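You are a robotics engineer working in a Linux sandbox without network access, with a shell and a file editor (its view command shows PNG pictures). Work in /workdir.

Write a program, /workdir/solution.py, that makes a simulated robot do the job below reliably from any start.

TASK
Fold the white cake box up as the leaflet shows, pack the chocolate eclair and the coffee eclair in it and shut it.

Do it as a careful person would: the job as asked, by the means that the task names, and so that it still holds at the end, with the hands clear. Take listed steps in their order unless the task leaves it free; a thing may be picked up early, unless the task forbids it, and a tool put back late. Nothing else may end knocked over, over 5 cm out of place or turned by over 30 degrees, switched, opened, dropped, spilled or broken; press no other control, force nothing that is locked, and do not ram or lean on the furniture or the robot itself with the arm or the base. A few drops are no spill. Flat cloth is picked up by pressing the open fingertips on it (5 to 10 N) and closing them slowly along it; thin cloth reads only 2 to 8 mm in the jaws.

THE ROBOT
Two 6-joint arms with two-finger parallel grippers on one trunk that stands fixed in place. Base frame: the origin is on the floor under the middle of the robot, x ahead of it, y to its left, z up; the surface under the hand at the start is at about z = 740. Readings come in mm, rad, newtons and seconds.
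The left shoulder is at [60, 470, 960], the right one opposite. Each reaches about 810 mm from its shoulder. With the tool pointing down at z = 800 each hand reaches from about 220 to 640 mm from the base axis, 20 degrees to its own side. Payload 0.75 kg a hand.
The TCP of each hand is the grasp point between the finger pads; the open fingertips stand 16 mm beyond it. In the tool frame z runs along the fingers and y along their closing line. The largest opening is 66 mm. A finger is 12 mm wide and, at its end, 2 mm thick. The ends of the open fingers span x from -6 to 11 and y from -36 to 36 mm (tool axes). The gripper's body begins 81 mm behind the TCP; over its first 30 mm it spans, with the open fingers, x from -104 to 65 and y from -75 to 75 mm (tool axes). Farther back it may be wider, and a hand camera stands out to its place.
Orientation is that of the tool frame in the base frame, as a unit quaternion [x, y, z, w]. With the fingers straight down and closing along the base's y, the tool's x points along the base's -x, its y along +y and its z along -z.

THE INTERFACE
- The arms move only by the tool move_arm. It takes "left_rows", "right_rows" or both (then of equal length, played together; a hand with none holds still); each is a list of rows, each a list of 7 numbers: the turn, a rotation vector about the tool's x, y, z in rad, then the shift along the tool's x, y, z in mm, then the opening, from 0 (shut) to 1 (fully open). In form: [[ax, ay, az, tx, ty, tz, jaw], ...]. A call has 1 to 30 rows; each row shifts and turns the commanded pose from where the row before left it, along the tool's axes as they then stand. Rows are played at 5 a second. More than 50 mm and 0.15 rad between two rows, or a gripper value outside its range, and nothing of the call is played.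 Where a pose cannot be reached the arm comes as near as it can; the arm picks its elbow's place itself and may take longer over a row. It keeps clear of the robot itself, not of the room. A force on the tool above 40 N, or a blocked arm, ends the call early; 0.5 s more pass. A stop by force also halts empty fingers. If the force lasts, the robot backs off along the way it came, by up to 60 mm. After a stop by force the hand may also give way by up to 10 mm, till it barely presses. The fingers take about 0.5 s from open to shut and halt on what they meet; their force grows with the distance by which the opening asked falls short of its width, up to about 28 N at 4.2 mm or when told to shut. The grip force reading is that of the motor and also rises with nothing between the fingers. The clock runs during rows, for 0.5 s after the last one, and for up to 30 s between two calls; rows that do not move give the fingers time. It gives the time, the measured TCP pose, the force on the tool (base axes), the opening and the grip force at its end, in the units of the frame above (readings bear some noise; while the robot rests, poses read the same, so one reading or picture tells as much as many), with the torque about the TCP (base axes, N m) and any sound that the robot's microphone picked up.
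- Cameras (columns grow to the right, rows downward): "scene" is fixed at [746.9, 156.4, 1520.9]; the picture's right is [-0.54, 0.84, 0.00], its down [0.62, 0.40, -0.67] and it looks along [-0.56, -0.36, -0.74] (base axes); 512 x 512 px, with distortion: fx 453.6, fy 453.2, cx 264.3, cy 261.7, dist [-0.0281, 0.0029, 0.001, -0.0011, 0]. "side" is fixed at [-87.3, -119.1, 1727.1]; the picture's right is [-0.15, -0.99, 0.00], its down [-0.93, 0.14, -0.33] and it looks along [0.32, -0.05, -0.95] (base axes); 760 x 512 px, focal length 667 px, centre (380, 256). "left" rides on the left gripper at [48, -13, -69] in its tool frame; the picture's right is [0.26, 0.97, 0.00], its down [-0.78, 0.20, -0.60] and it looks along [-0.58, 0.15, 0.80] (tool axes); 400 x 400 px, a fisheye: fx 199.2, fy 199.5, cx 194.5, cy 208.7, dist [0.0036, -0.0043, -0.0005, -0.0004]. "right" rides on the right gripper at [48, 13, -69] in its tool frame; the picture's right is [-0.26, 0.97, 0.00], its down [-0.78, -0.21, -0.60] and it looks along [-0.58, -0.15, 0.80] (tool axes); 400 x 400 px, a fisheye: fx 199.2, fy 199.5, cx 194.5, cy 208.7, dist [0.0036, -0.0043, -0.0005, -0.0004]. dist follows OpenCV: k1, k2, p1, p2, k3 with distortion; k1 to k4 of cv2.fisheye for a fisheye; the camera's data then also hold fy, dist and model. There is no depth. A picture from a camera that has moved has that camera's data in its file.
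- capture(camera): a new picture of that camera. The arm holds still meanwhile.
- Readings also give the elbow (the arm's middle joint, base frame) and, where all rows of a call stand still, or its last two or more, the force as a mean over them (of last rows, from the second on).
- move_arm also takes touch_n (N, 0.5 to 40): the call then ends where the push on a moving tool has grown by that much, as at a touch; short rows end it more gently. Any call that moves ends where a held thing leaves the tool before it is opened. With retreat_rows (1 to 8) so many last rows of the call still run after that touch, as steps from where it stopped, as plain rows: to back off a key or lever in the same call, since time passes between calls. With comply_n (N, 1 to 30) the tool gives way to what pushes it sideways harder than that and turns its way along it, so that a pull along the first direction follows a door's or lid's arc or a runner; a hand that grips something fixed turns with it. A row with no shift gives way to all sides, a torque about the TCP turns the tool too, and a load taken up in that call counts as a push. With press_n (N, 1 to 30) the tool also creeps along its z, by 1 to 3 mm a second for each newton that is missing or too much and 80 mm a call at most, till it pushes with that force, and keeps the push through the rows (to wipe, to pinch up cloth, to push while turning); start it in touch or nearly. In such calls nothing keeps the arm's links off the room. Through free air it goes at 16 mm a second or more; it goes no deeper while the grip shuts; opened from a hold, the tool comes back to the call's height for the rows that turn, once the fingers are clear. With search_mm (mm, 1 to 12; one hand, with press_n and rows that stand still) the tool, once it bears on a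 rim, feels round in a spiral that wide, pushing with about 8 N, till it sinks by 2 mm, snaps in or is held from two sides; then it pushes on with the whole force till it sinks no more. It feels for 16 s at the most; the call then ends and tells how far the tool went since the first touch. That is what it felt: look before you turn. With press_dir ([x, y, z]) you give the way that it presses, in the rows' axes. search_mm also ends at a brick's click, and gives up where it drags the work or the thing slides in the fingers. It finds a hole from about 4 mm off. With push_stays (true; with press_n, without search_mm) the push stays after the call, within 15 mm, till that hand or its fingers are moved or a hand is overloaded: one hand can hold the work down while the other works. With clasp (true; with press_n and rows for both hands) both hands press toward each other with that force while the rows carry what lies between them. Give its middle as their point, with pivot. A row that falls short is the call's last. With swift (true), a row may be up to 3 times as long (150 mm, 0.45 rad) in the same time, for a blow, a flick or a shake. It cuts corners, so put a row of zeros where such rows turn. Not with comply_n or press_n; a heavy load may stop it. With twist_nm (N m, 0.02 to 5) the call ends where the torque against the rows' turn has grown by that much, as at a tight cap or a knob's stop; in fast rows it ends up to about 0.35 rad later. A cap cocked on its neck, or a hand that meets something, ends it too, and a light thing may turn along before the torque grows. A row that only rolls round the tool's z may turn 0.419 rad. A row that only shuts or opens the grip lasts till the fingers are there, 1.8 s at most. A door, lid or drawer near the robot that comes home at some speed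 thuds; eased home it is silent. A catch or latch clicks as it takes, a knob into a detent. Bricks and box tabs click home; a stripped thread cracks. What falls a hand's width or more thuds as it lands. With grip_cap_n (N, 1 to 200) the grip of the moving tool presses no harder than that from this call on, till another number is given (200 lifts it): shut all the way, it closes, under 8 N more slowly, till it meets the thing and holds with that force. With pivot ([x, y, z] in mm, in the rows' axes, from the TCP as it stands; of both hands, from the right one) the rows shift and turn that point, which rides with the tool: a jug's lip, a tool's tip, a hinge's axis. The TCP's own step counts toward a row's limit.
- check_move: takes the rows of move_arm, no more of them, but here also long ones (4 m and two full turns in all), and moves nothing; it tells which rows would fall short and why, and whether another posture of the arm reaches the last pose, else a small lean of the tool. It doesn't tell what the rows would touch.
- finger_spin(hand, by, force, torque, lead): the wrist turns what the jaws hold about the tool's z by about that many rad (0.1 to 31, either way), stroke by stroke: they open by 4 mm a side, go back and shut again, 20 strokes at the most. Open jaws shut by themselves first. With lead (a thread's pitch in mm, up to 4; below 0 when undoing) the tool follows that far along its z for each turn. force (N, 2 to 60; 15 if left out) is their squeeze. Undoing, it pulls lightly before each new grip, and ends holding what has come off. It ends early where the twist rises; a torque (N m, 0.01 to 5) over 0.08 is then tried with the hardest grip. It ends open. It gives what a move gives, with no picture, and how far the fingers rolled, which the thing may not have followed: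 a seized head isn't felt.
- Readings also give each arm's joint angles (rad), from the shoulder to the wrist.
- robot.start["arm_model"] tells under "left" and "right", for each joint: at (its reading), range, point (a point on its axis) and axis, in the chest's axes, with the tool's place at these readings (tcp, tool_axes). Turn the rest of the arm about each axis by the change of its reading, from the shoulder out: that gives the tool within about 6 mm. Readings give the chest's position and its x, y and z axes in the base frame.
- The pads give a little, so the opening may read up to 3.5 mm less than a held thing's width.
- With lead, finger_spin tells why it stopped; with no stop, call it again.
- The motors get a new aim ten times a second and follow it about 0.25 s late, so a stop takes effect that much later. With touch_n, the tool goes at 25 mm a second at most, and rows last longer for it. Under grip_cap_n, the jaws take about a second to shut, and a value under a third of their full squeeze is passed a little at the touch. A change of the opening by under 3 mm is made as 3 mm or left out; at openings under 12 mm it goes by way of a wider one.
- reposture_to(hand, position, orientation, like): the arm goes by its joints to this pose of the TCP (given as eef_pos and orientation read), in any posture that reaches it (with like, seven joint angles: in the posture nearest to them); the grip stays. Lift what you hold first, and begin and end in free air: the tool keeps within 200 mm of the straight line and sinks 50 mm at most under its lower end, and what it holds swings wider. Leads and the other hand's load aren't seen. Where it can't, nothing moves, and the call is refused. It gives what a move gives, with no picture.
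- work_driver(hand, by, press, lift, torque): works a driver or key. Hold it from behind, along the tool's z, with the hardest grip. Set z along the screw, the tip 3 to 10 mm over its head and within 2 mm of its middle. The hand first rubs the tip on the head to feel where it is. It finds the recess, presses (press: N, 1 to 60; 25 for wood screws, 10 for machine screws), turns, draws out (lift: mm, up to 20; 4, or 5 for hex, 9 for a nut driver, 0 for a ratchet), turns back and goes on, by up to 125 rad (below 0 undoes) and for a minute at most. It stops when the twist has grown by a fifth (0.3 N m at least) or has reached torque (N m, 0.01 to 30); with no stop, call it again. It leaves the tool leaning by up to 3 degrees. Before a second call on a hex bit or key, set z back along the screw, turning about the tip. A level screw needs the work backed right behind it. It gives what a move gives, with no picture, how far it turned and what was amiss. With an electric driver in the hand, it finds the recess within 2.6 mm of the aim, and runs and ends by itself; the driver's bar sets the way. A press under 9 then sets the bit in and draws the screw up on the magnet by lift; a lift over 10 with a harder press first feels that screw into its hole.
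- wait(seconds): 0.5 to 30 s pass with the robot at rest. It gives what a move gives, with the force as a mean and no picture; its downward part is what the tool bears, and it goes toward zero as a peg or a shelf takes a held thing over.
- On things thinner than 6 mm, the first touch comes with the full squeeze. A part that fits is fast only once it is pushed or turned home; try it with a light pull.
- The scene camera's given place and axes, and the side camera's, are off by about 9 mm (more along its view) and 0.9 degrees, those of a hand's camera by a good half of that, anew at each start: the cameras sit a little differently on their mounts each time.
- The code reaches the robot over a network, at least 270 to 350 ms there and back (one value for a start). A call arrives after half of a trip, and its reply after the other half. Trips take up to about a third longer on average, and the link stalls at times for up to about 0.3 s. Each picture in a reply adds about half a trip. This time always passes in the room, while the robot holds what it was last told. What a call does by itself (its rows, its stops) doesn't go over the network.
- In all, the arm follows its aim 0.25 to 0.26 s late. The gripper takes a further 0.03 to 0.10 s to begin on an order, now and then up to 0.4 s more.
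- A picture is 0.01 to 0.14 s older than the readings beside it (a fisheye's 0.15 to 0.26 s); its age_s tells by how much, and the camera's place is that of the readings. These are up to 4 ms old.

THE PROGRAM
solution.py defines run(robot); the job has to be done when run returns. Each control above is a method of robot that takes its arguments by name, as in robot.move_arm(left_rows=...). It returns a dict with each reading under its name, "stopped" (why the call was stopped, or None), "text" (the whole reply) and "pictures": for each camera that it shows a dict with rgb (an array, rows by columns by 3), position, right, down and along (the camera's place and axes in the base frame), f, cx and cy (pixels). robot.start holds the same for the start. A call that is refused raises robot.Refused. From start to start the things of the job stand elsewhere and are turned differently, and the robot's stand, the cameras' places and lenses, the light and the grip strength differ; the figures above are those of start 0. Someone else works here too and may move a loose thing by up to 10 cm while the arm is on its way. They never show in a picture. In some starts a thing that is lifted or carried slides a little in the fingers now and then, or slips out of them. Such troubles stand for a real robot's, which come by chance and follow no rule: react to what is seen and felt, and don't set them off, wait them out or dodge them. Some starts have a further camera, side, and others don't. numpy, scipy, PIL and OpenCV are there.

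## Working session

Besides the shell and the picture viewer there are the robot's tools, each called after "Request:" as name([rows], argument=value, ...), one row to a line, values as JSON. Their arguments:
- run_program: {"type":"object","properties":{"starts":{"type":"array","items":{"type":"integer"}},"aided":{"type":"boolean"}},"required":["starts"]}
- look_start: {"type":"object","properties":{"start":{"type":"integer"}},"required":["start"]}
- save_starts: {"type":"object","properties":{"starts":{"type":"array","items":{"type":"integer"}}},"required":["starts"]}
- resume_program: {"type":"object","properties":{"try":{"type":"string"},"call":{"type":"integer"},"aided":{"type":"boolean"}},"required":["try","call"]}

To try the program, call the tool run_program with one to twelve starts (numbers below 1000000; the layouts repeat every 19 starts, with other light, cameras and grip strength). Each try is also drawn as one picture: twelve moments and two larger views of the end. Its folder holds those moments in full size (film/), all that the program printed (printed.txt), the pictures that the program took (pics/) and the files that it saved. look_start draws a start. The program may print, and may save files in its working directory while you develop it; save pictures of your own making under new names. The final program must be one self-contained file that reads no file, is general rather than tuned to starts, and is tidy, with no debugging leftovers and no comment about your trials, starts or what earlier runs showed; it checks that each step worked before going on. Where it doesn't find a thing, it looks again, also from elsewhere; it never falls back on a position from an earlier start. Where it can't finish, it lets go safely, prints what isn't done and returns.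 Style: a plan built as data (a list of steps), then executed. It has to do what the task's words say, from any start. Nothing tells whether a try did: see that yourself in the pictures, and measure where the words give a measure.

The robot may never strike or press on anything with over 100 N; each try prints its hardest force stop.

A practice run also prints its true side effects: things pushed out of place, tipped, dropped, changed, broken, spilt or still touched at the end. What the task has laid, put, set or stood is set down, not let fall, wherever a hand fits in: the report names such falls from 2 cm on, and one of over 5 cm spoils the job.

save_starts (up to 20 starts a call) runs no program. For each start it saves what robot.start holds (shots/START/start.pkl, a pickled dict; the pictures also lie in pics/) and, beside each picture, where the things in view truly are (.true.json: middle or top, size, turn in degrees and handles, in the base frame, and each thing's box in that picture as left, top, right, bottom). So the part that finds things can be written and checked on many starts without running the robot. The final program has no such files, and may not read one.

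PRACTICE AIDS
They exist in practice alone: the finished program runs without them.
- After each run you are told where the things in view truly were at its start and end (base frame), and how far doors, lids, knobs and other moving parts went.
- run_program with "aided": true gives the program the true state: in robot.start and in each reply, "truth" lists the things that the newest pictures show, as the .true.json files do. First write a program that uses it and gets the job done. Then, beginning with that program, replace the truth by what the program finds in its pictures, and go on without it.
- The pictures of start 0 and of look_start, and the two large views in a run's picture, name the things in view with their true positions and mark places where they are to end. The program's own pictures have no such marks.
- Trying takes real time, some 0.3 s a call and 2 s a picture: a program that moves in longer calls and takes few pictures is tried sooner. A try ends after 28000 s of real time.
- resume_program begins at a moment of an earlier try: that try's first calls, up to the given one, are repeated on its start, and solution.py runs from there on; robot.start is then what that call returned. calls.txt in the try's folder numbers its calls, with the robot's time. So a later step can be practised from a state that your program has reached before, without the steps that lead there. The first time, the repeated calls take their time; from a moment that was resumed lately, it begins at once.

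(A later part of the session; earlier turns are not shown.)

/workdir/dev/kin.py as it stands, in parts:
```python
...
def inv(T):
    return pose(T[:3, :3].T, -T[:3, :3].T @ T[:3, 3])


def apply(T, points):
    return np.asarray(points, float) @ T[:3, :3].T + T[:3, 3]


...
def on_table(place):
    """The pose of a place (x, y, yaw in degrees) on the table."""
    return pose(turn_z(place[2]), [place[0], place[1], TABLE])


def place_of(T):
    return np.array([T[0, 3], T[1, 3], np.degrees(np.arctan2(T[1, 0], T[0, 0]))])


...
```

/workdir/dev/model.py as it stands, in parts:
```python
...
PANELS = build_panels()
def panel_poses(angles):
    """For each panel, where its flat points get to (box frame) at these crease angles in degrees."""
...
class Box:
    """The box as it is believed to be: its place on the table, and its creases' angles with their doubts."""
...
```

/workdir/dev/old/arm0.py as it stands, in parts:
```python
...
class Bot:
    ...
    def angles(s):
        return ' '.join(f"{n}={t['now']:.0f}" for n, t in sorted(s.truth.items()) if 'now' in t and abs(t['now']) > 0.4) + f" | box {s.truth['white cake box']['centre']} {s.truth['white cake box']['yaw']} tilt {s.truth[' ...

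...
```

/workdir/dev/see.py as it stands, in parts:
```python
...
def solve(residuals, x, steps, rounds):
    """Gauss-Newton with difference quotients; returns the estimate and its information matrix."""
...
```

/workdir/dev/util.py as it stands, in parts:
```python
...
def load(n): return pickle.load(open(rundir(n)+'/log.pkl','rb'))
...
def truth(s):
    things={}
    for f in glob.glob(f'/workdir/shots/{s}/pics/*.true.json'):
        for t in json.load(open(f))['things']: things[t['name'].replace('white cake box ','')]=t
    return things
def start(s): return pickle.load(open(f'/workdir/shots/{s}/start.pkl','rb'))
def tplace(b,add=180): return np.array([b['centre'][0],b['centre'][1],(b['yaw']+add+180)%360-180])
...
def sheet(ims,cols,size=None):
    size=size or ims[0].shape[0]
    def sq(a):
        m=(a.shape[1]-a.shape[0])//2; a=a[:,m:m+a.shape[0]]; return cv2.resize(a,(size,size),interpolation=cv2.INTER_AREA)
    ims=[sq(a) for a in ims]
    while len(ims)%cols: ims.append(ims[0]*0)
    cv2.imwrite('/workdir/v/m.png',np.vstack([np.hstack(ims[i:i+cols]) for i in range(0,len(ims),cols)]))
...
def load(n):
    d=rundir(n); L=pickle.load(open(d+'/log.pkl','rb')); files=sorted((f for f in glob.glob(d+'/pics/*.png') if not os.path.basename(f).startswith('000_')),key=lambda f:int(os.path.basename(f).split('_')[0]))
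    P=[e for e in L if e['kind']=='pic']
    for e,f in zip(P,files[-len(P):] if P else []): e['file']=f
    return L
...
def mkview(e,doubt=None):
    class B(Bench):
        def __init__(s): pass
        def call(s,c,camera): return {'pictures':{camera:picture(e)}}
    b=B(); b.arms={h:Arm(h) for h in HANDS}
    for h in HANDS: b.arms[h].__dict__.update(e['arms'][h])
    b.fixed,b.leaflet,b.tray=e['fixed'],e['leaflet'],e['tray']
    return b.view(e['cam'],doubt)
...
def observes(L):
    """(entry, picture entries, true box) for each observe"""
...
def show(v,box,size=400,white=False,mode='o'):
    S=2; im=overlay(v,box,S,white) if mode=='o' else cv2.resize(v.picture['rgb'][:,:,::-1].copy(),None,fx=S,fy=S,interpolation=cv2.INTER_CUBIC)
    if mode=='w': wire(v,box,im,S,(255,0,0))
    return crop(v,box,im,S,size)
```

```bash
cd /workdir/dev; python lg.py 74 all 7 9 | tail -30; python lg.py 74.4 490 600 | grep -v OBS | cut -c1-190
```

```text
== s/074_start4
[351] 764s 7.0 lift the inner wall's edge | fs=80 ns=79 ffe=82 nfe=63 fbe=78 nbe=77 top=10 | 374,-177,6    
[375] 817s 7.1 lift the inner wall's edge |  | 374,-187,7    
[394] 853s 7.2 lift the inner wall's edge | top=17 | 375,-200,7    
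[413] 890s 7.3 lift the inner wall's edge | in=16 | 376,-205,7   top:30/16 in:0/16 
[428] 921s 7.4 lift the inner wall's edge | top=20 in=29 | 375,-210,8   top:45/20 in:0/29 
[443] 952s 7.5 lift the inner wall's edge | in=47 | 376,-218,8   top:62/20 in:0/47 OK
[481] 1030s 8.0 lift the front wall off th | fs=85 ns=71 fr=23 in=44 | 351,-142,-6   top:57/19 in:0/44 OK
[501] 1074s 9.0 roll the inner wall into i | fs=89 ns=89 ffe=90 nfe=90 fr=89 top=86 in=94 | 347,-142,-5 e4 s3  OK
490 lift_front:1405 l -7,148,37 e1,4,-4 w2 F-7,10,2 fr=12 in=41   
491 lift_front:1405 l -7,136,52 e1,3,-2 w2 F-7,14,-1 fr=28 in=37   
492 lift_front:1405 l -6,121,64 e2,2,-1 w2 F-10,20,1 ns=72 nfe=69 fr=44 in=35   
493 lift_front:1406 l -6,121,64 e2,2,-1 w2 F-7,14,0    
494 lift_front:1407 l -7,134,54 e2,1,3 w2 F10,-13,-5 nfe=63 fr=32 top=18 in=38   
495 lift_front:1408 l -13,128,110 e-5,-7,4 w34 F1,-2,-6 fr=23 in=44   
496 inspect:967 l -13,128,118 e-5,-7,3 w34 F5,-8,-5    
497 inspect:967 l -12,149,115 e-0,1,-0 w66 F12,-9,-5    
500 acted  
501 act:1884  351,-142,-6  
501 attempt roll the inner wall into its slots 
502 roll_front:1448 l -12,167,76 e-0,1,2 w66 F1,-0,4    
503 roll_front:1449 l -11,127,36 e1,0,1 w66 F-7,6,5    
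504 roll_front:1451 l -10,101,31 e2,-0,2 w66 F-3,4,4    
505 roll_front:1452 l -11,100,37 e1,2,-3 w66 F2,-2,-10 fr=27   
506 roll_front:1452 l -12,93,48 e0,3,-4 w66 F1,1,-10 ns=70 nfe=66 fr=42   
507 roll_front:1452 l -11,84,64 e2,1,1 w66 F-0,0,2 fs=82 ffe=85 nfe=80 fr=68 352,-142,-6  
508 roll_front:1452 l -8,80,70 e5,2,3 w66 F-1,2,4 ffe=88 nfe=85 fr=80   
509 roll_front:1454 l -11,84,61 e2,-1,3 w44 F1,1,4 nfe=92 fr=84   
510 roll_front:1454 l -13,83,55 e-0,-1,1 w40 F1,1,-8 nfe=86 fr=80 in=45   
511 roll_front:1454 l -13,82,55 e0,-2,5 w38 F-2,2,-5 nfe=90 top=21 in=50   
512 roll_front:1454 l -12,82,54 e1,-2,4 w38 F2,0,-3 ns=71 in=52   
513 roll_front:1454 l -13,75,53 e0,-4,6 w38 F-7,8,7 ns=73 ffe=89 nfe=101 fr=87 in=55   
514 roll_front:1454 l -12,72,52 e1,-5,7 w38 F-6,8,10 ns=74 ffe=93 nfe=107 fr=91 in=58   
515 roll_front:1454 l -13,68,50 e1,-5,12 w38 F-7,9,17 fs=78 ns=78 ffe=120 nfe=115 fr=95 top=24 in=60   
516 roll_front:1454 l -12,68,49 e1,-4,12 w38 F-11,15,21 top=27   
517 roll_front:1454 l -11,67,50 e2,-5,21 w38 F0,-1,0 ns=80 ffe=118 nfe=112 fr=93 top=31 in=58   STOP  row 4 (left hand): the force on the tool passed i
518 roll_front:1454 l -11,68,49 e3,-4,20 w35 F-7,12,23 r -1,2,2 e0,-1,-1 w51 F1,1,15 fs=81 ffe=115 nfe=105 top=28 in=63 352,-143,-6  
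519 roll_front:1454 l -10,68,48 e4,-8,26 w34 F-5,8,33 r -0,2,2 e2,-2,-1 w51 F2,-1,15 top=26 in=68 353,-144,-6  
520 roll_front:1454 l -10,69,47 e5,-12,28 w35 F-1,1,-1 r -0,2,3 e2,-1,-0 w51 F2,2,1 fs=83 ns=82 ffe=104 nfe=103 fr=92 in=72   STOP  row 3 (left hand): the force on the tool passed i
521 roll_front:1454 l -8,75,51 e8,-11,32 w23 F-9,17,24 r 0,6,2 e4,-3,-1 w51 F-0,-3,16 ffe=102 nfe=101 top=21 in=83 354,-149,-6  
522 roll_front:1454 l -8,76,49 e8,-13,31 w24 F-0,0,6 r 0,6,2 e4,-3,-1 w51 F2,-1,6 ns=84 ffe=92 nfe=92 top=28 in=81   STOP  row 3 (left hand): the force on the tool passed i
523 roll_front:1454 l -8,80,48 e9,-12,31 w14 F-7,12,22 r -0,9,3 e5,-2,0 w51 F2,-2,13 fs=84 top=32 in=102 355,-151,-6  
524 roll_front:1455 l -8,82,47 e19,-9,32 w12 F-1,10,28 ns=86 ffe=90 nfe=90 fr=89 top=39 in=111   
525 roll_front:1460 l -8,83,45 e19,-8,30 w11 F1,9,27 r -1,8,3 e4,-3,-0 w51 F-1,-4,-0 fs=87 top=44 in=114   
526 roll_front:1462 l -14,83,18 e8,-2,3 w9 F5,-5,11 r 1,-16,70 e1,-0,-3 w51 F6,9,-6 ns=88 top=58 in=121 351,-144,-6  
527 roll_front:1463 l -17,82,5 e2,3,-10 w9 F7,-12,12 r 3,-23,70 e1,-1,-3 w51 F6,7,-7 top=59 350,-138,-6  
528 roll_front:1465 r 62,44,108 e-1,-2,-2 w0 F-11,-11,0 in=119   
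532 press_roll:1432 l -18,83,4 e2,4,-11 w9 F5,-8,13 r 59,78,65 e-1,-2,-3 w0 F-11,-12,2    
533 settle:508 l -18,83,4 e2,4,-11 w9 F5,-7,13 r 60,81,67 e0,1,-1 w0 F-6,-7,2    
534 settle:508    
535 press_roll:1434 r 62,80,56 e1,0,2 w0 F-1,-0,4  349,-138,-6  
536 press_roll:1435 l -17,83,3 e2,5,-12 w9 F4,-6,13 r 61,78,50 e-0,-2,-4 w0 F4,2,29 fs=89 top=80 in=100    heard: click, click
537 press_roll:1436 r 61,78,49 e-0,-2,-5 w0 F6,7,4    
538 press_roll:1437 r 61,80,75 e-0,-0,0 w0 F-0,0,-7    
539 roll_front:1470 r 33,-39,117 e2,1,2 w0 F11,9,-4    
540 roll_front:1471 l -17,83,4 e1,4,-11 w9 F4,-7,6 r 32,-40,116 e1,0,1 w0 F11,8,-4    
541 roll_front:1472 l -18,91,3 e2,7,-12 w30 F2,-4,7  349,-143,-6  
542 park:1005 l -22,90,93 e-6,6,-22 w30 F2,-4,-8  347,-142,-5  
543 anchor:439    
544 park:1005 r 31,-36,118 e0,-0,3 w0 F7,5,-3    
545 park:1005    
546 anchor:439    
547 inspect:967 r 1,84,114 e-2,0,-1 w0 F-8,-14,-1    
551 press_roll:1432 r -0,80,69 e-0,0,1 w0 F1,3,5    
552 press_roll:1434 r -1,80,55 e-1,-0,1 w0 F0,-0,4    
553 press_roll:1435 r -1,77,48 e-1,-3,-6 w0 F3,4,27 top=86 in=94   
554 press_roll:1436 ns=89   
555 press_roll:1437 r -1,79,75 e-1,-1,-0 w0 F0,-0,-8    
556 inspect:967 r -1,79,115 e-1,-1,-0 w0 F-1,-1,-7    
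557 inspect:967    
560 acted  
561 act:1884    
561 attempt stand the lid's far wing up 
```

```bash
cd /workdir/dev; python lg.py 73.4 536 690 | grep -v OBS | cut -c1-170 | grep -v -E 'park|anchor|settle|inspect'
```

```text
536 roll_front:1448 l -11,166,75 e1,-0,1 w66 F1,-0,4    
537 roll_front:1449 l -11,127,36 e1,0,2 w66 F-6,6,6    
540 roll_front:1451 l -14,104,27 e-2,3,-1 w66 F-7,7,4    
541 roll_front:1452 l -14,102,35 e-2,4,-5 w66 F1,-0,-9 fr=24   
542 roll_front:1452 l -14,95,44 e-2,4,-7 w66 F1,-1,-12 ns=70 fr=39   
543 roll_front:1452 l -13,81,58 e-1,2,-1 w66 F-11,12,0 fs=82 ffe=85 nfe=79 fr=65   
544 roll_front:1452 l -9,68,65 e3,3,3 w66 F-9,13,3 ffe=89 nfe=100 fr=86 top=42   
545 roll_front:1454 l -8,71,61 e4,-1,6 w48 F3,0,4 ffe=95 nfe=105 fr=91 top=40   
546 roll_front:1454 l -8,70,53 e5,-1,5 w45 F-8,12,5 ns=76 nfe=107 top=47 in=22   
547 roll_front:1454 l -9,69,49 e3,-1,6 w43 F-8,14,7 ns=80 ffe=98 nfe=110 top=51 in=29   
548 roll_front:1454 l -9,69,43 e3,-2,8 w39 F-8,16,12 fs=84 ns=86 nfe=107 top=57 in=41   
549 roll_front:1454 l -14,71,27 e-1,1,-4 w38 F0,5,7 fs=89 ns=89 ffe=90 nfe=90 fr=88 top=87 in=38   
550 roll_front:1454 l -15,73,25 e-2,-1,2 w29 F-4,8,0 fr=90 top=97 in=42   STOP  row 6 (left hand): the held thing left the tool; 
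551 roll_front:1454 l -14,74,22 e-1,-0,-1 w28 F3,-7,6 r -1,2,3 e0,-0,-0 w51 F5,3,8 in=46   
552 roll_front:1454 l -14,77,21 e-2,-2,2 w20 F-7,12,7 in=59   
553 roll_front:1454 l -14,77,22 e-2,-5,4 w19 F-7,12,7    
554 roll_front:1455 l -14,78,22 e7,-3,7 w19 F-1,5,7 fr=89 in=63 358,-142,-5  
555 roll_front:1460 l -15,78,22 e6,-3,7 w19 F-1,3,7 r -1,2,3 e-1,-0,-0 w51 F2,3,-5 top=96   
556 roll_front:1462 r 1,-20,69 e1,-2,-4 w51 F7,6,-6 in=65   
557 roll_front:1464 r 61,47,105 e0,-2,-5 w0 F-12,-10,1 top=94 in=66   
561 press_roll:1432 r 59,78,65 e-1,-2,-3 w0 F-11,-11,4 top=92 in=69   
563 press_roll:1434 r 61,82,56 e1,2,2 w0 F3,2,4 in=70   
564 press_roll:1435 r 59,80,49 e-1,0,-5 w0 F4,2,28 top=91   
565 press_roll:1436 r 59,79,48 e-1,-1,-6 w0 F6,6,1    
566 press_roll:1437 r 59,79,75 e-1,-1,0 w0 F0,0,-7 in=72   
567 roll_front:1464 r 60,52,111 e0,2,1 w0 F13,12,-4    
571 press_roll:1432 r 60,78,69 e0,0,1 w0 F-12,-12,3 in=75   
572 press_roll:1434 r 61,79,56 e1,1,2 w0 F1,3,4 top=88   
573 press_roll:1435 r 59,78,48 e-1,-0,-6 w0 F8,5,27 in=76   
574 press_roll:1436 r 59,78,49 e-1,-0,-5 w0 F-2,-3,-0    
575 press_roll:1437 r 60,79,74 e-0,1,-1 w0 F-1,-2,-7    
576 roll_front:1464 r 61,51,112 e1,1,2 w0 F12,12,-4 top=86 in=78   
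580 press_roll:1432 r 58,81,70 e-2,-1,2 w0 F-12,-13,3 in=80   
582 press_roll:1434 r 61,83,55 e1,1,1 w0 F3,2,4    
583 press_roll:1435 r 61,82,49 e1,-0,-5 w0 F1,-1,30 in=82   
584 press_roll:1436 l -15,80,22 e6,-2,7 w16 F1,-3,9 r 59,82,50 e-1,-0,-4 w0 F-8,-7,3 top=82 in=84   
585 press_roll:1437 l -15,80,22 e6,-2,7 w15 F0,-3,9 r 62,83,74 e2,1,-1 w0 F4,4,-7 top=79 in=88   
586 roll_front:1469 r 34,-38,116 e4,2,1 w0 F11,8,-3 in=89   
587 roll_front:1470 l -16,74,15 e4,2,-0 w30 F-1,-0,5 r 34,-48,115 e3,2,0 w0 F11,8,-5 in=74 359,-132,-5  
600 acted  
606 carry:1100 r 83,-1,72 e1,-1,2 w28 F2,3,5    
607 carry:1101 r 84,-2,29 e1,-2,1 w28 F3,3,4    
610 carry:1103 r 83,-2,26 e-1,-0,-2 w2 F3,3,3 fs=89 ffe=87 388,-101,-5  
611 carry:1104 r 83,-1,28 e-1,4,-0 w2 F12,13,-6  358,-140,-5 t1 
613 carry:1107 r 83,1,29 e0,-1,1 w30 F5,7,-5 fs=85 ffe=83   
624 hold:1017 r 1,2,15 e1,-1,2 w51 F2,2,4    
625 hold:1018 r 0,1,4 e0,-2,1 w51 F-4,-4,6    
626 hold:1020 r 0,2,2 e1,-1,-1 w51 F-3,-4,24  360,-145,-6  
626 attempt roll the inner wall into its slots 
632 roll_front:1448 l -14,152,92 e-2,-0,2 w64 F1,-1,5    
633 roll_front:1449 l -14,113,53 e-2,-0,1 w64 F-9,8,5    
636 roll_front:1451 l -10,97,44 e2,3,-2 w64 F-9,8,5    
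637 roll_front:1452 l -10,90,51 e2,4,-4 w64 F2,-1,-7    
638 roll_front:1452 l -10,77,60 e2,2,-1 w64 F-11,11,4 fs=83 ns=81 ffe=86 nfe=86 fr=72 top=51 in=47   
639 roll_front:1452 l -10,70,62 e2,3,-1 w64 F-9,11,3 ffe=88 nfe=94 fr=83   
640 roll_front:1454 l -10,71,58 e2,-1,3 w48 F0,1,5 ns=83 ffe=94 fr=90 top=49   
641 roll_front:1454 l -10,72,47 e2,1,0 w45 F-10,13,5 ffe=89 nfe=89 fr=85   
642 roll_front:1454 l -9,72,43 e3,2,0 w43 F-9,14,5    
643 roll_front:1454 l -10,71,38 e3,0,3 w37 F-2,6,6 ffe=93 nfe=93 fr=89 top=53 in=59   
644 roll_front:1454 l -11,69,35 e2,-1,4 w37 F-5,11,7 fs=85 ns=85 in=64   
645 roll_front:1454 l -9,74,30 e3,-0,7 w29 F-4,11,10 in=82   
646 roll_front:1454 l -12,79,16 e1,-0,-2 w18 F-5,12,7 fs=89 ns=89 ffe=90 nfe=90 top=83   
647 roll_front:1454 l -11,80,17 e0,-3,-0 w14 F-0,8,3 top=76 in=94 360,-144,-5  
648 roll_front:1455 l -11,83,19 e8,1,4 w9 F4,6,5 r 1,2,3 e0,1,0 w51 F-2,-2,20 top=70 in=109 359,-143,-5  
649 roll_front:1460 l -11,82,19 e7,1,4 w9 F-1,11,7 r 0,1,3 e-1,1,-0 w51 F-3,-3,3  358,-142,-5  
650 roll_front:1462 l -11,83,18 e5,2,3 w9 F-0,9,8 r 2,-18,73 e-1,1,-0 w51 F8,8,-6 top=74 in=106 356,-142,-5  
651 roll_front:1464 r 64,46,110 e-1,-1,-0 w0 F-5,-4,2    
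655 press_roll:1432 r 59,79,70 e-1,-1,2 w0 F-11,-11,3    
657 press_roll:1434 l -12,83,17 e5,2,2 w9 F1,5,8 r 61,80,55 e1,0,1 w0 F0,1,4    
658 press_roll:1435 r 60,80,49 e-0,-0,-5 w0 F-0,-2,29 top=85 in=95    heard: click, click
659 press_roll:1436 r 60,80,49 e-0,-0,-5 w0 F-1,-1,4    
660 press_roll:1437 r 60,79,73 e0,-1,-2 w0 F0,-1,-7    
661 roll_front:1469 r 33,-39,114 e2,1,-1 w0 F11,8,-3  355,-142,-5  
662 roll_front:1470 l -27,76,12 e-12,-6,-3 w30 F-1,4,3 r 32,-40,114 e1,0,-1 w0 F11,8,-3 in=94   
670 press_roll:1432 r -0,78,70 e-0,-2,2 w0 F2,3,4    
673 press_roll:1434 r 1,81,56 e1,1,2 w0 F-0,-3,4    
674 press_roll:1435 r -1,78,48 e-1,-2,-6 w0 F-3,-8,23    
675 press_roll:1436    
676 press_roll:1437 r 0,82,75 e0,2,-0 w0 F-1,-0,-8    
681 acted  
682 act:1882    
682 attempt stand the lid's far wing up 
```

```bash
cd /workdir/dev
cat cam.py; cat > /tmp/a.py <<'EOF'
exec(open('/workdir/dev/util.py').read())
L=load('70.2'); O=observes(L)
print(len(O))
for i,(e,ps,t) in enumerate(O):
    if i%4==0: print(i,e['n'],[p['cam'] for p in ps],[s for s in ps[0]['stack'] if s.split(':')[0] not in ('call','view','observe','<listcomp>','inspect')][0],{k[:1]+k.split()[-1][:2]:round(v) for k,v in t.angles.items() if v>3})
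EOF
python /tmp/a.py; ls ../runs | tail -24
```

```text
def camera_pose(picture):
    R = np.array([picture["right"], picture["down"], picture["along"]], float).T
    u, _, vt = np.linalg.svd(R)
    return pose(u @ vt, picture["position"])


def project(picture, points):
    """Pixels of points given in the camera's own frame."""
    x, y, z = np.moveaxis(np.asarray(points, float), -1, 0)
    k = picture.get("dist", np.zeros(5))
    if picture.get("model") == "fisheye":
        r = np.maximum(np.hypot(x, y), 1e-9)
        t = np.arctan2(r, z)
        t2 = np.minimum(t, 1.5) ** 2
        s = t * (1 + t2 * (k[0] + t2 * (k[1] + t2 * (k[2] + t2 * k[3])))) / r
        a, b = x * s, y * s
    else:
        z = np.maximum(z, 1e-3)
        x, y = np.clip(x / z, -1.5, 1.5), np.clip(y / z, -1.5, 1.5)
        r2 = x * x + y * y
        s = 1 + r2 * (k[0] + r2 * (k[1] + r2 * k[4]))
        a = x * s + 2 * k[2] * x * y + k[3] * (r2 + 2 * x * x)
        b = y * s + k[2] * (r2 + 2 * y * y) + 2 * k[3] * x * y
    return np.stack([picture["cx"] + picture["f"] * a, picture["cy"] + picture.get("fy", picture["f"]) * b], -1)


def rays(picture, pixels):
    """Unit rays in the camera's own frame."""
    pixels = np.asarray(pixels, float).reshape(-1, 1, 2)
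    K = np.array([[picture["f"], 0, picture["cx"]], [0, picture.get("fy", picture["f"]), picture["cy"]], [0, 0, 1]])
    k = np.asarray(picture.get("dist", np.zeros(5)), float)
    if picture.get("model") == "fisheye":
        flat = cv2.fisheye.undistortPoints(pixels, K, k)
    else:
        flat = cv2.undistortPoints(pixels, K, k)
    d = np.column_stack([flat.reshape(-1, 2), np.ones(len(flat))])
    return d / np.linalg.norm(d, axis=1, keepdims=True)
73
0 37 ['scene', 'side'] survey:1191 {}
4 91 ['right', 'scene', 'side'] raise_wall:1324 {'fsi': 43}
8 140 ['right', 'scene', 'side'] raise_wall:1324 {'fsi': 84, 'nsi': 16}
12 191 ['left', 'scene', 'side'] hold:1016 {'fsi': 84, 'nsi': 83}
16 233 ['right', 'scene', 'side'] fold_ear:1370 {'fsi': 81, 'fea': 79, 'nsi': 79, 'nea': 80}
20 267 ['left', 'scene', 'side'] fold_ear:1358 {'fsi': 84, 'fea': 79, 'nsi': 79, 'nea': 80}
24 307 ['right', 'scene', 'side'] raise_wall:1314 {'fsi': 84, 'fea': 79, 'nsi': 79, 'nea': 80}
28 376 ['right', 'scene', 'side'] raise_wall:1324 {'tto': 27, 'iin': 8, 'fsi': 84, 'fea': 79, 'nsi': 79, 'nea': 79}
32 407 ['right', 'scene', 'side'] carry:1099 {'ffr': 37, 'tto': 29, 'iin': 9, 'fsi': 79, 'fea': 79, 'nsi': 72, 'nea': 79}
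36 456 ['right', 'scene', 'side'] roll_front:1459 {'ffr': 90, 'tto': 70, 'iin': 110, 'fsi': 88, 'fea': 79, 'nsi': 88, 'nea': 79}
40 507 ['right', 'scene', 'side'] raise_wall:1324 {'ffr': 89, 'tto': 87, 'iin': 92, 'fsi': 89, 'fea': 79, 'nsi': 89, 'nea': 79}
44 576 ['right', 'scene', 'side'] raise_wall:1324 {'ffr': 89, 'tto': 87, 'iin': 92, 'fsi': 89, 'fea': 79, 'fwi': 44, 'nsi': 89, 'nea': 79}
48 625 ['right', 'scene', 'side'] carry:1108 {'ffr': 89, 'tto': 87, 'iin': 93, 'fsi': 89, 'fea': 78, 'fwi': 100, 'nsi': 89, 'nea': 79}
52 682 ['right', 'scene', 'side'] raise_wall:1324 {'ffr': 89, 'tto': 86, 'iin': 93, 'fsi': 89, 'fea': 78, 'fwi': 100, 'nsi': 89, 'nea': 79, 'nwi': 32}
56 732 ['right', 'scene', 'side'] raise_wall:1314 {'ffr': 89, 'tto': 86, 'iin': 93, 'fsi': 89, 'fea': 78, 'fwi': 87, 'nsi': 89, 'nea': 79, 'nwi': 99}
60 786 ['right', 'scene', 'side'] carry:1099 {'ffr': 89, 'tto': 86, 'iin': 93, 'ffl': 54, 'fsi': 89, 'fea': 78, 'fwi': 87, 'nsi': 89, 'nea': 79, 'nwi': 99}
64 828 ['right', 'scene', 'side'] overfold_ears:1383 {'ffr': 89, 'tto': 86, 'iin': 93, 'ffl': 54, 'fsi': 89, 'fea': 88, 'fwi': 87, 'nsi': 89, 'nea': 94, 'nwi': 99}
68 891 ['left', 'scene', 'side'] count_packed:1618 {'ffr': 89, 'tto': 86, 'iin': 93, 'bba': 42, 'lli': 11, 'ffl': 53, 'fsi': 89, 'fea': 88, 'fwi': 87, 'nsi': 89, 'nea': 94, 'nwi': 99}
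72 963 ['left', 'scene', 'side'] shut_lid:1599 {'ffr': 89, 'tto': 86, 'iin': 93, 'bba': 87, 'lli': 89, 'ffl': 90, 'fsi': 89, 'fea': 89, 'fwi': 88, 'nsi': 89, 'nea': 89, 'nwi': 99}
068_start2
069_start12
069_start2
069_start5
069_start7
070_start12
070_start2
070_start5
070_start7
071_start0
071_start1
071_start10
071_start11
071_start12
071_start13
071_start3
071_start4
071_start5
071_start6
071_start8
071_start9
072_start4
073_start4
074_start4
```

```bash
cd /workdir/dev; cat > /tmp/a.py <<'EOF'
exec(open('/workdir/dev/util.py').read())
L=load('70.2'); O=observes(L)
ims=[]
for i in (8,20,28,44,60,68):
    e,ps,t=O[i]
    ims+= [show(mkview(p),t,330,mode='n') for p in ps]
ims=[ims[j*3+k] for k in range(3) for j in range(6)]
sheet(ims,6,320)
EOF
python /tmp/a.py
```

```text
(no output)
```

View /workdir/v/m.png

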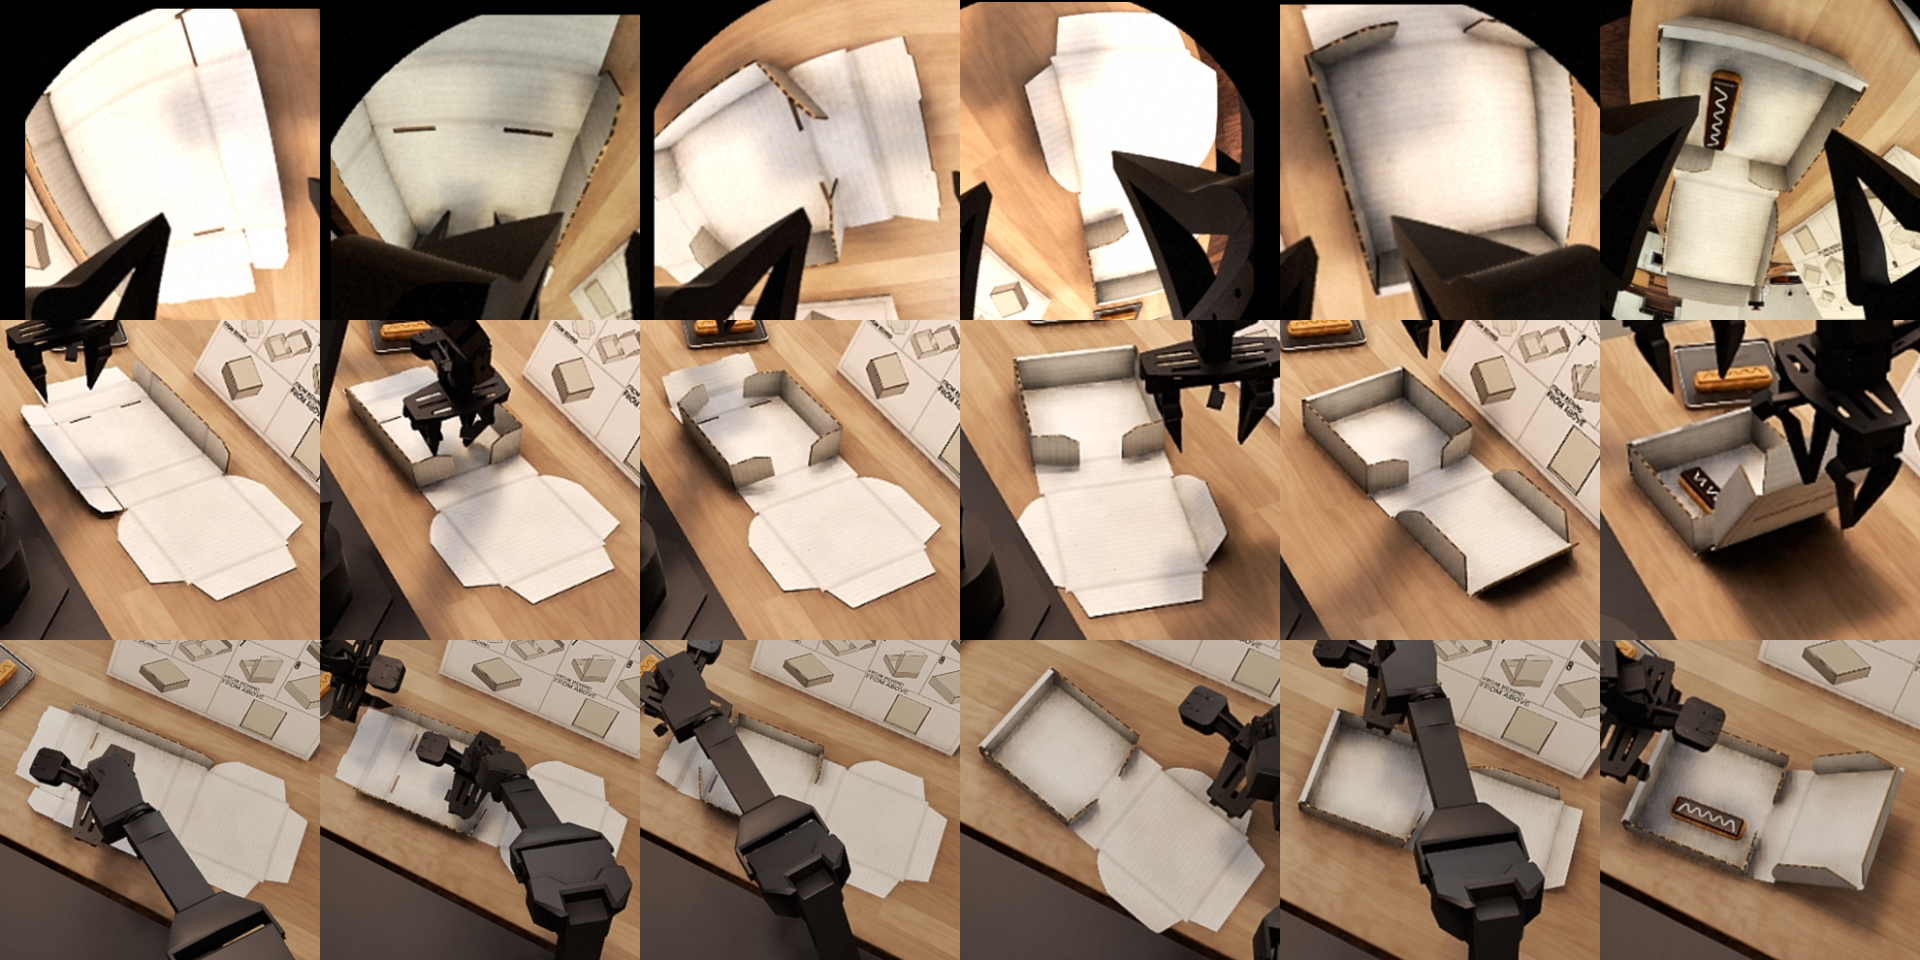

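```bash
cd /workdir/dev; cat kin.py | head -70; cat > /tmp/a.py <<'EOF'
exec(open('/workdir/dev/util.py').read())
for s in range(19):
    p=start(s)['pictures']; print(s,np.array(p['scene']['position']),np.array(p['scene']['along'])*10,round(p['scene']['f']),'|',np.array(p['side']['position']) if 'side' in p else '')
L=load('70.2'); print(L[-1]['cpu'],L[-1]['t'])
print(L[5]['truth'])
EOF
python /tmp/a.py | cut -c1-900; du -sh ../runs; df -h /workdir | tail -1
```

```text
import re
from collections import namedtuple
from copy import copy, deepcopy
from itertools import product

import cv2
import numpy as np
from scipy.spatial.transform import Rotation

# ---------------------------------------------------------------- geometry and kinematics

TABLE = 740.0
HAND_LENGTH = 199.7
SHOULDER = {"left": np.array([60.0, 470.0, 960.0]), "right": np.array([60.0, -470.0, 960.0])}
MIRROR = {"left": np.array([-1, 1, 1, -1, 1, -1.0]), "right": np.ones(6)}
Q_LOW = np.array([-3.054, -1.815, 0.035, -3.054, -1.833, -3.054])
Q_HIGH = np.array([3.054, 1.222, 3.107, 3.054, 2.199, 3.054])
X, Y, Z = np.eye(3)


def rot(vector):
    return cv2.Rodrigues(np.asarray(vector, float))[0]


def turn_z(degrees):
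    return rot(Z * np.radians(degrees))


def rotvec(matrix):
    return Rotation.from_matrix(matrix).as_rotvec()


def pose(R=np.eye(3), p=(0, 0, 0)):
    T = np.eye(4)
    T[:3, :3], T[:3, 3] = R, p
    return T


def inv(T):
    return pose(T[:3, :3].T, -T[:3, :3].T @ T[:3, 3])


def apply(T, points):
    return np.asarray(points, float) @ T[:3, :3].T + T[:3, 3]


def twist(x):
    return pose(rot(x[:3]), x[3:])


def untwist(T):
    return np.r_[rotvec(T[:3, :3]), T[:3, 3]]


def on_table(place):
    """The pose of a place (x, y, yaw in degrees) on the table."""
    return pose(turn_z(place[2]), [place[0], place[1], TABLE])


def place_of(T):
    return np.array([T[0, 3], T[1, 3], np.degrees(np.arctan2(T[1, 0], T[0, 0]))])


def unit(v):
    v = np.asarray(v, float)
    return v / np.linalg.norm(v)


FLANGE = rot(Y * np.pi / 2)
TIP = pose(p=[4.0, 0, 16])
0 [ 746.9  156.4 1520.9] [-5.6 -3.6 -7.4] 454 | [ -87.3 -119.1 1727.1]
1 [ -223.  -1214.9  1933.6] [ 3.2  7.  -6.4] 679 | [  60.2   28.9 1786.2]
2 [  -86.6 -1165.4  1570.9] [ 3.6  7.4 -5.7] 679 | [  79.3 -252.8 1786.7]
3 [  70.2 -875.6 1344.6] [ 4.2  6.8 -6. ] 504 | [ 707.8  -18.4 2088.8]
4 [   73.7 -1051.   1729.6] [ 2.7  6.5 -7.1] 644 | [ 209.1  -10.7 1739.9]
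5 [ -108.9 -1167.6  2160.3] [ 2.9  5.6 -7.8] 679 | [ 693.1 -218.8 1742.3]
6 [-116.1  402.2 1513. ] [ 5.5 -4.3 -7.1] 555 | [  13.7   40.4 2087. ]
7 [ 324.6 -782.7 1555.8] [-0.2  6.4 -7.7] 454 | [  96.9   -5.1 1784.3]
8 [ -85.1  426.8 1916. ] [ 3.6 -4.6 -8.1] 679 | [ 492.7 -277.  1815.2]
9 [  23.4 -750.2 1427.1] [ 3.   6.7 -6.8] 478 | [ 143.7  -54.6 1756. ]
10 [1078.2 -589.3 1796.1] [-5.7  3.7 -7.3] 654 | [ 141.8 -285.9 1769.9]
11 [ 806.3  345.2 1574.5] [-4.6 -4.1 -7.9] 452 | [ 142.9 -118.5 1806.2]
12 [ 639.  -572.5 1463.8] [-4.   5.9 -7. ] 531 | [  50.8  -98.5 1757.6]
13 [  46.9 -773.6 1351. ] [ 3.   7.3 -6.1] 579 | [  55.3   94.2 1716.8]
14 [-167.2 -722.6 1364.9] [ 5.1  6.3 -5.8] 487 | [ 485.9 -162.8 1801.1]
15 [  -99.8 -1068.   1502.7] [ 3.9  7.2 -5.7] 668 | [ 520.5 -329.3 2081.2]
16 [ 141.6  600.3 1423.3] [ 3.2 -6.8 -6.6] 552 | [ 739.8   51.3 1763.1]
17 [ -81.3 -838.7 1353. ] [ 4.6  6.4 -6.2] 556 | [  52.9 -119.8 1748. ]
18 [ 845.7  458.7 1441.1] [-6.  -4.6 -6.6] 434 | [ -69.5 -209.1 2128.7]
80.44862102 2086.0
{'box': {'name': 'white cake box', 'centre': [349.0, -236.0, 741.0], 'size': [163.0, 173.0, 3.0], 'yaw': -177.0, 'tilt': 0, 'foot_top_z': [740.0, 743.0]}, 'chocolate eclair': {'name': 'chocolate eclair', 'centre': [478.0, 201.0, 756.0], 'size': [32.0, 105.0, 24.0], 'yaw': -105.0, 'tilt': 0, 'foot_top_z': [744.0, 767.0]}, 'inside': {'name': 'white cake box inside', 'top': [349.0, -238.0, 743.0], 'size': [136.0, 136.0], 'yaw': -177.0}, 'coffee eclair': {'name': 'coffee eclair', 'centre': [458.0, 127.0, 756.0], 'size': [32.0, 105.0, 24.0], 'yaw': -105.0, 'tilt': 0, 'foot_top_z': [744.0, 767.0]}, 'far side': {'name': 'white cake box left side', 'centre': [455.0, -230.0, 741.0], 'moves': 'turns', 'axis': [0.06, -1.0, 0.0], 'pivot': [430.0, -231.0, 741.0], 'now': 0.0,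 'shut_open': [90.0, 0.0]}, 'far back ear': {'name': 'white cake box left back ear', 'centre': [461.0, -341.0, 741.0], 'handles'
3.6G	../runs
/dev/vda        252G  5.0G   77G   7% /
```

```bash
cd /workdir/dev; sed -n 70,117p kin.py; cat > ds.py <<'EOF'
# ds.py RUN... : adds the observes of these runs to /workdir/ds/RUN_start.pkl (prior, true box, picture entries)
exec(open('/workdir/dev/util.py').read())
SHORT = {'left side':'far side','right side':'near side','left front ear':'far front ear','right front ear':'near front ear','left back ear':'far back ear','right back ear':'near back ear','left lid wing':'far wing','right lid wing':'near wing','front wall':'front','wall top':'top','inner wall':'inner','back wall':'back','lid flap':'flap','white cake box':'box'}
C={}
for s in range(19):
    t={SHORT.get(k,k):v for k,v in truth(s).items()}
    B=on_table(tplace(t['box']))
    if 'flap' in t and 'inner' in t:
        d=np.array(t['inner']['centre'])-t['flap']['centre']; B=on_table([*t['box']['centre'][:2],np.degrees(np.arctan2(d[1],d[0]))-90])
    else: continue
    for n in PANELS:
        if n in t: C.setdefault(n,[]).append(apply(inv(B),t[n]['centre']))
C={n:np.r_[np.mean(v,0)[:2],1.5] for n,v in C.items()}; C['base']=np.array([0,0,1.5])
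def true_box(tr,angles):
    b=Box(tplace(tr['box']))
    for n in b.angles: b.angles[n]=float(tr.get(n,{}).get('now',angles[n]))
    P=panel_poses(b.angles); ns=[n for n in PANELS if n in tr]; m=np.array([apply(P[n],C[n]) for n in ns]+[C['base']]); g=np.array([tr[n]['centre'] for n in ns]+[tr['box']['centre']])
    x=b.place; ok=np.linalg.norm(apply(on_table(x),m)-g,axis=1)<5
    x0=x.copy()
    x,_=solve(lambda x:np.r_[(apply(on_table(x),m)-g)[ok,:2].ravel(),(x-x0)*[.1,.1,.5]],x,[.01]*3,2); b.place=x
    b.stale=[n for n,o in zip(ns,ok) if not o]; b.tilt=tr['box'].get('tilt',0)
    return b
if __name__=='__main__':
  os.makedirs('/workdir/ds',exist_ok=True)
  for r in sys.argv[1:]:
    for d in sorted(glob.glob(f'/workdir/runs/{int(r):03d}_*')):
        key=f"{int(r)}.{d.split('start')[1]}"; L=load(key); out=[]; dB=None; step=0
        st=[e for e in L if e['kind']=='attempt']
        if st and st[0]['step']>0: dB=pickle.loads(st[0]['state'])['mark']['dB']
        for i,e in enumerate(L):
            if e['kind']=='attempt': step=e['step']
            if e['kind']=='observe' and 'box' in e['truth']:
                k=len(e['hands'])+len(L[i-1].get('fixed',{})); ps=L[i-k:i]
                t=true_box(e['truth'],e['box']['angles'])
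                if dB is None: dB=on_table(e['box']['place'])@inv(on_table(t.place))
                t.place=place_of(dB@on_table(t.place))
                fn=[s.split(':')[0] for s in ps[0]['stack'] if s.split(':')[0] not in ('call','view','observe','<listcomp>','inspect')][0]
                out.append(dict(key=key,n=e['n'],step=step,fn=fn,prior=e['prior'],true=t.__dict__,ps=[{k:p[k] for k in ('cam','pic','file','arms','fixed','leaflet','tray')} for p in ps],got=e['box'],ok=e['ok']))
        pickle.dump(out,open(f'/workdir/ds/{key}.pkl','wb')); print(key,len(out),sum(bool(o['true']['stale']) for o in out),end=' | ')
EOF
python ds.py 70 71 72 73 74
```

```text
TIP = pose(p=[4.0, 0, 16])
MOUNT = {"left": pose(rot(np.radians([-31.2, -23.98, 72.42])), [48, -12.7, -70]),
         "right": pose(rot(np.radians([-25.7, -33.38, 100.82])), [48, 12.7, -70])}


def chain(hand, q):
    """Tool pose, and the points and axes of the six joints."""
    q = np.asarray(q) * MIRROR[hand]
    R1 = rot(Z * q[0])
    R2 = R1 @ rot(Y * q[1])
    R3 = R2 @ rot(Y * (q[2] - np.pi / 2))
    R4 = R3 @ rot(X * q[3])
    R5 = R4 @ rot(Y * q[4])
    R6 = R5 @ rot(X * q[5])
    shoulder = SHOULDER[hand]
    elbow = shoulder + R2 @ [60, 0, 300]
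    wrist = elbow + R3 @ [300, 0, 0]
    points = np.array([shoulder, shoulder, elbow, wrist, wrist, wrist])
    axes = np.array([Z, R1[:, 1], R1[:, 1], R3[:, 0], R4[:, 1], R5[:, 0]]) * MIRROR[hand][:, None]
    return pose(R6 @ FLANGE, wrist + R5 @ [HAND_LENGTH, 0, 0]), points, axes


def forward(hand, q):
    return chain(hand, q)[0]


def jacobian(hand, q):
    T, points, axes = chain(hand, q)
    return np.vstack([np.cross(axes, T[:3, 3] - points).T, axes.T])


def inverse(hand, T):
    """Elbow-up joint angles for a tool pose, or None where it is out of reach."""
    w = T[:3, 3] - HAND_LENGTH * T[:3, 2] - SHOULDER[hand]
    yaw = np.arctan2(w[1], w[0])
    r = np.hypot(w[0], w[1])
    d = np.hypot(r, w[2])
    upper, bend = np.hypot(60, 300), np.arctan2(60, 300)
    if d > upper + 299.5:
        return None
    lift = np.arccos((upper ** 2 + d ** 2 - 300 ** 2) / (2 * upper * d))
    knee = np.arccos((upper ** 2 + 300 ** 2 - d ** 2) / (2 * upper * 300))
    q2 = np.pi / 2 - np.arctan2(w[2], r) - lift - bend
    q3 = np.pi - knee + bend
    M = (rot(Z * yaw) @ rot(Y * (q2 + q3 - np.pi / 2))).T @ T[:3, :3] @ FLANGE.T
    q = np.array([yaw, q2, q3, np.arctan2(M[1, 0], -M[2, 0]), np.arccos(np.clip(M[0, 0], -1, 1)),
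                  np.arctan2(M[0, 1], M[0, 2])]) * MIRROR[hand]
    return q if np.all(q > Q_LOW) and np.all(q < Q_HIGH) else NoneTraceback (most recent call last):
  File "/workdir/dev/ds.py", line 34, in <module>
    t=true_box(e['truth'],e['box']['angles'])
  File "/workdir/dev/ds.py", line 17, in true_box
    P=panel_poses(b.angles); ns=[n for n in PANELS if n in tr]; m=np.array([apply(P[n],C[n]) for n in ns]+[C['base']]); g=np.array([tr[n]['centre'] for n in ns]+[tr['box']['centre']])
                                                                                       ~^^^
KeyError: 'front'
```

```bash
cd /workdir/dev; python - <<'EOF'
exec(open('/workdir/dev/util.py').read())
print(list(truth(2)))
L=load('70.2'); print(list(L[5]['truth'])); print(list(L[900]['truth']))
EOF
```

```text
['white cake box', 'chocolate eclair', 'inside', 'coffee eclair', 'left side', 'left back ear', 'back wall', 'left front ear', 'cake box leaflet', 'front wall', 'small baking tray', 'right side', 'left lid wing', 'wall top', 'right back ear', 'lid']
['box', 'chocolate eclair', 'inside', 'coffee eclair', 'far side', 'far back ear', 'back', 'far front ear', 'cake box leaflet', 'front', 'small baking tray', 'near side', 'far wing', 'top', 'near back ear', 'lid', 'inner', 'near wing', 'flap', 'near front ear']
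['box', 'chocolate eclair', 'inside', 'coffee eclair', 'far side', 'far back ear', 'back', 'far front ear', 'cake box leaflet', 'front', 'small baking tray', 'near side', 'far wing', 'top', 'near back ear', 'lid', 'inner', 'near wing', 'flap', 'near front ear']
```

```bash
cd /workdir/dev; python - <<'EOF'
s=open('ds.py').read()
a=s.index("for s in range(19):"); b=s.index("C={n:np.r_")
s=s[:a]+'''for d in glob.glob('/workdir/runs/071_*'):
    t=[e for e in pickle.load(open(d+'/log.pkl','rb')) if e['kind']=='observe'][0]['truth']
    if 'flap' in t and 'inner' in t:
        d=np.array(t['inner']['centre'])-t['flap']['centre']; B=on_table([*t['box']['centre'][:2],np.degrees(np.arctan2(d[1],d[0]))-90])
        for n in PANELS:
            if n in t: C.setdefault(n,[]).append(apply(inv(B),t[n]['centre']))
'''+s[b:]
s=s.replace("  os.makedirs","  print({n:c[:2] for n,c in C.items()})\n  os.makedirs")
open('ds.py','w').write(s)
EOF
python ds.py 70 71 72 73 74
```

```text
{'front': array([  0. , 111.2]), 'top': array([  0., 139.]), 'inner': array([  0. , 166.5]), 'back': array([   0.1, -111.5]), 'lid': array([   0.1, -217.3]), 'flap': array([   0., -319.]), 'far side': array([106.1,  -0.2]), 'far front ear': array([106.1, 112.4]), 'far back ear': array([ 106.1, -110.6]), 'far wing': array([  96.1, -220.5]), 'near side': array([-106.2,   -0.2]), 'near front ear': array([-105.9,  112.3]), 'near back ear': array([-106.1, -110.8]), 'near wing': array([ -95.9, -220.8]), 'base': array([0., 0.])}
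70.12 129 79 | 70.2 73 47 | 70.5 109 77 | 70.7 86 49 | 71.0 50 36 | 71.1 45 35 | 71.10 42 30 | 71.11 43 27 | 71.12 49 37 | 71.13 48 26 | 71.3 42 33 | 71.4 43 32 | 71.5 46 39 | 71.6 43 31 | 71.8 53 41 | 71.9 48 32 | 72.4 16 15 | 73.4 26 25 | 74.4 15 14 | 
```

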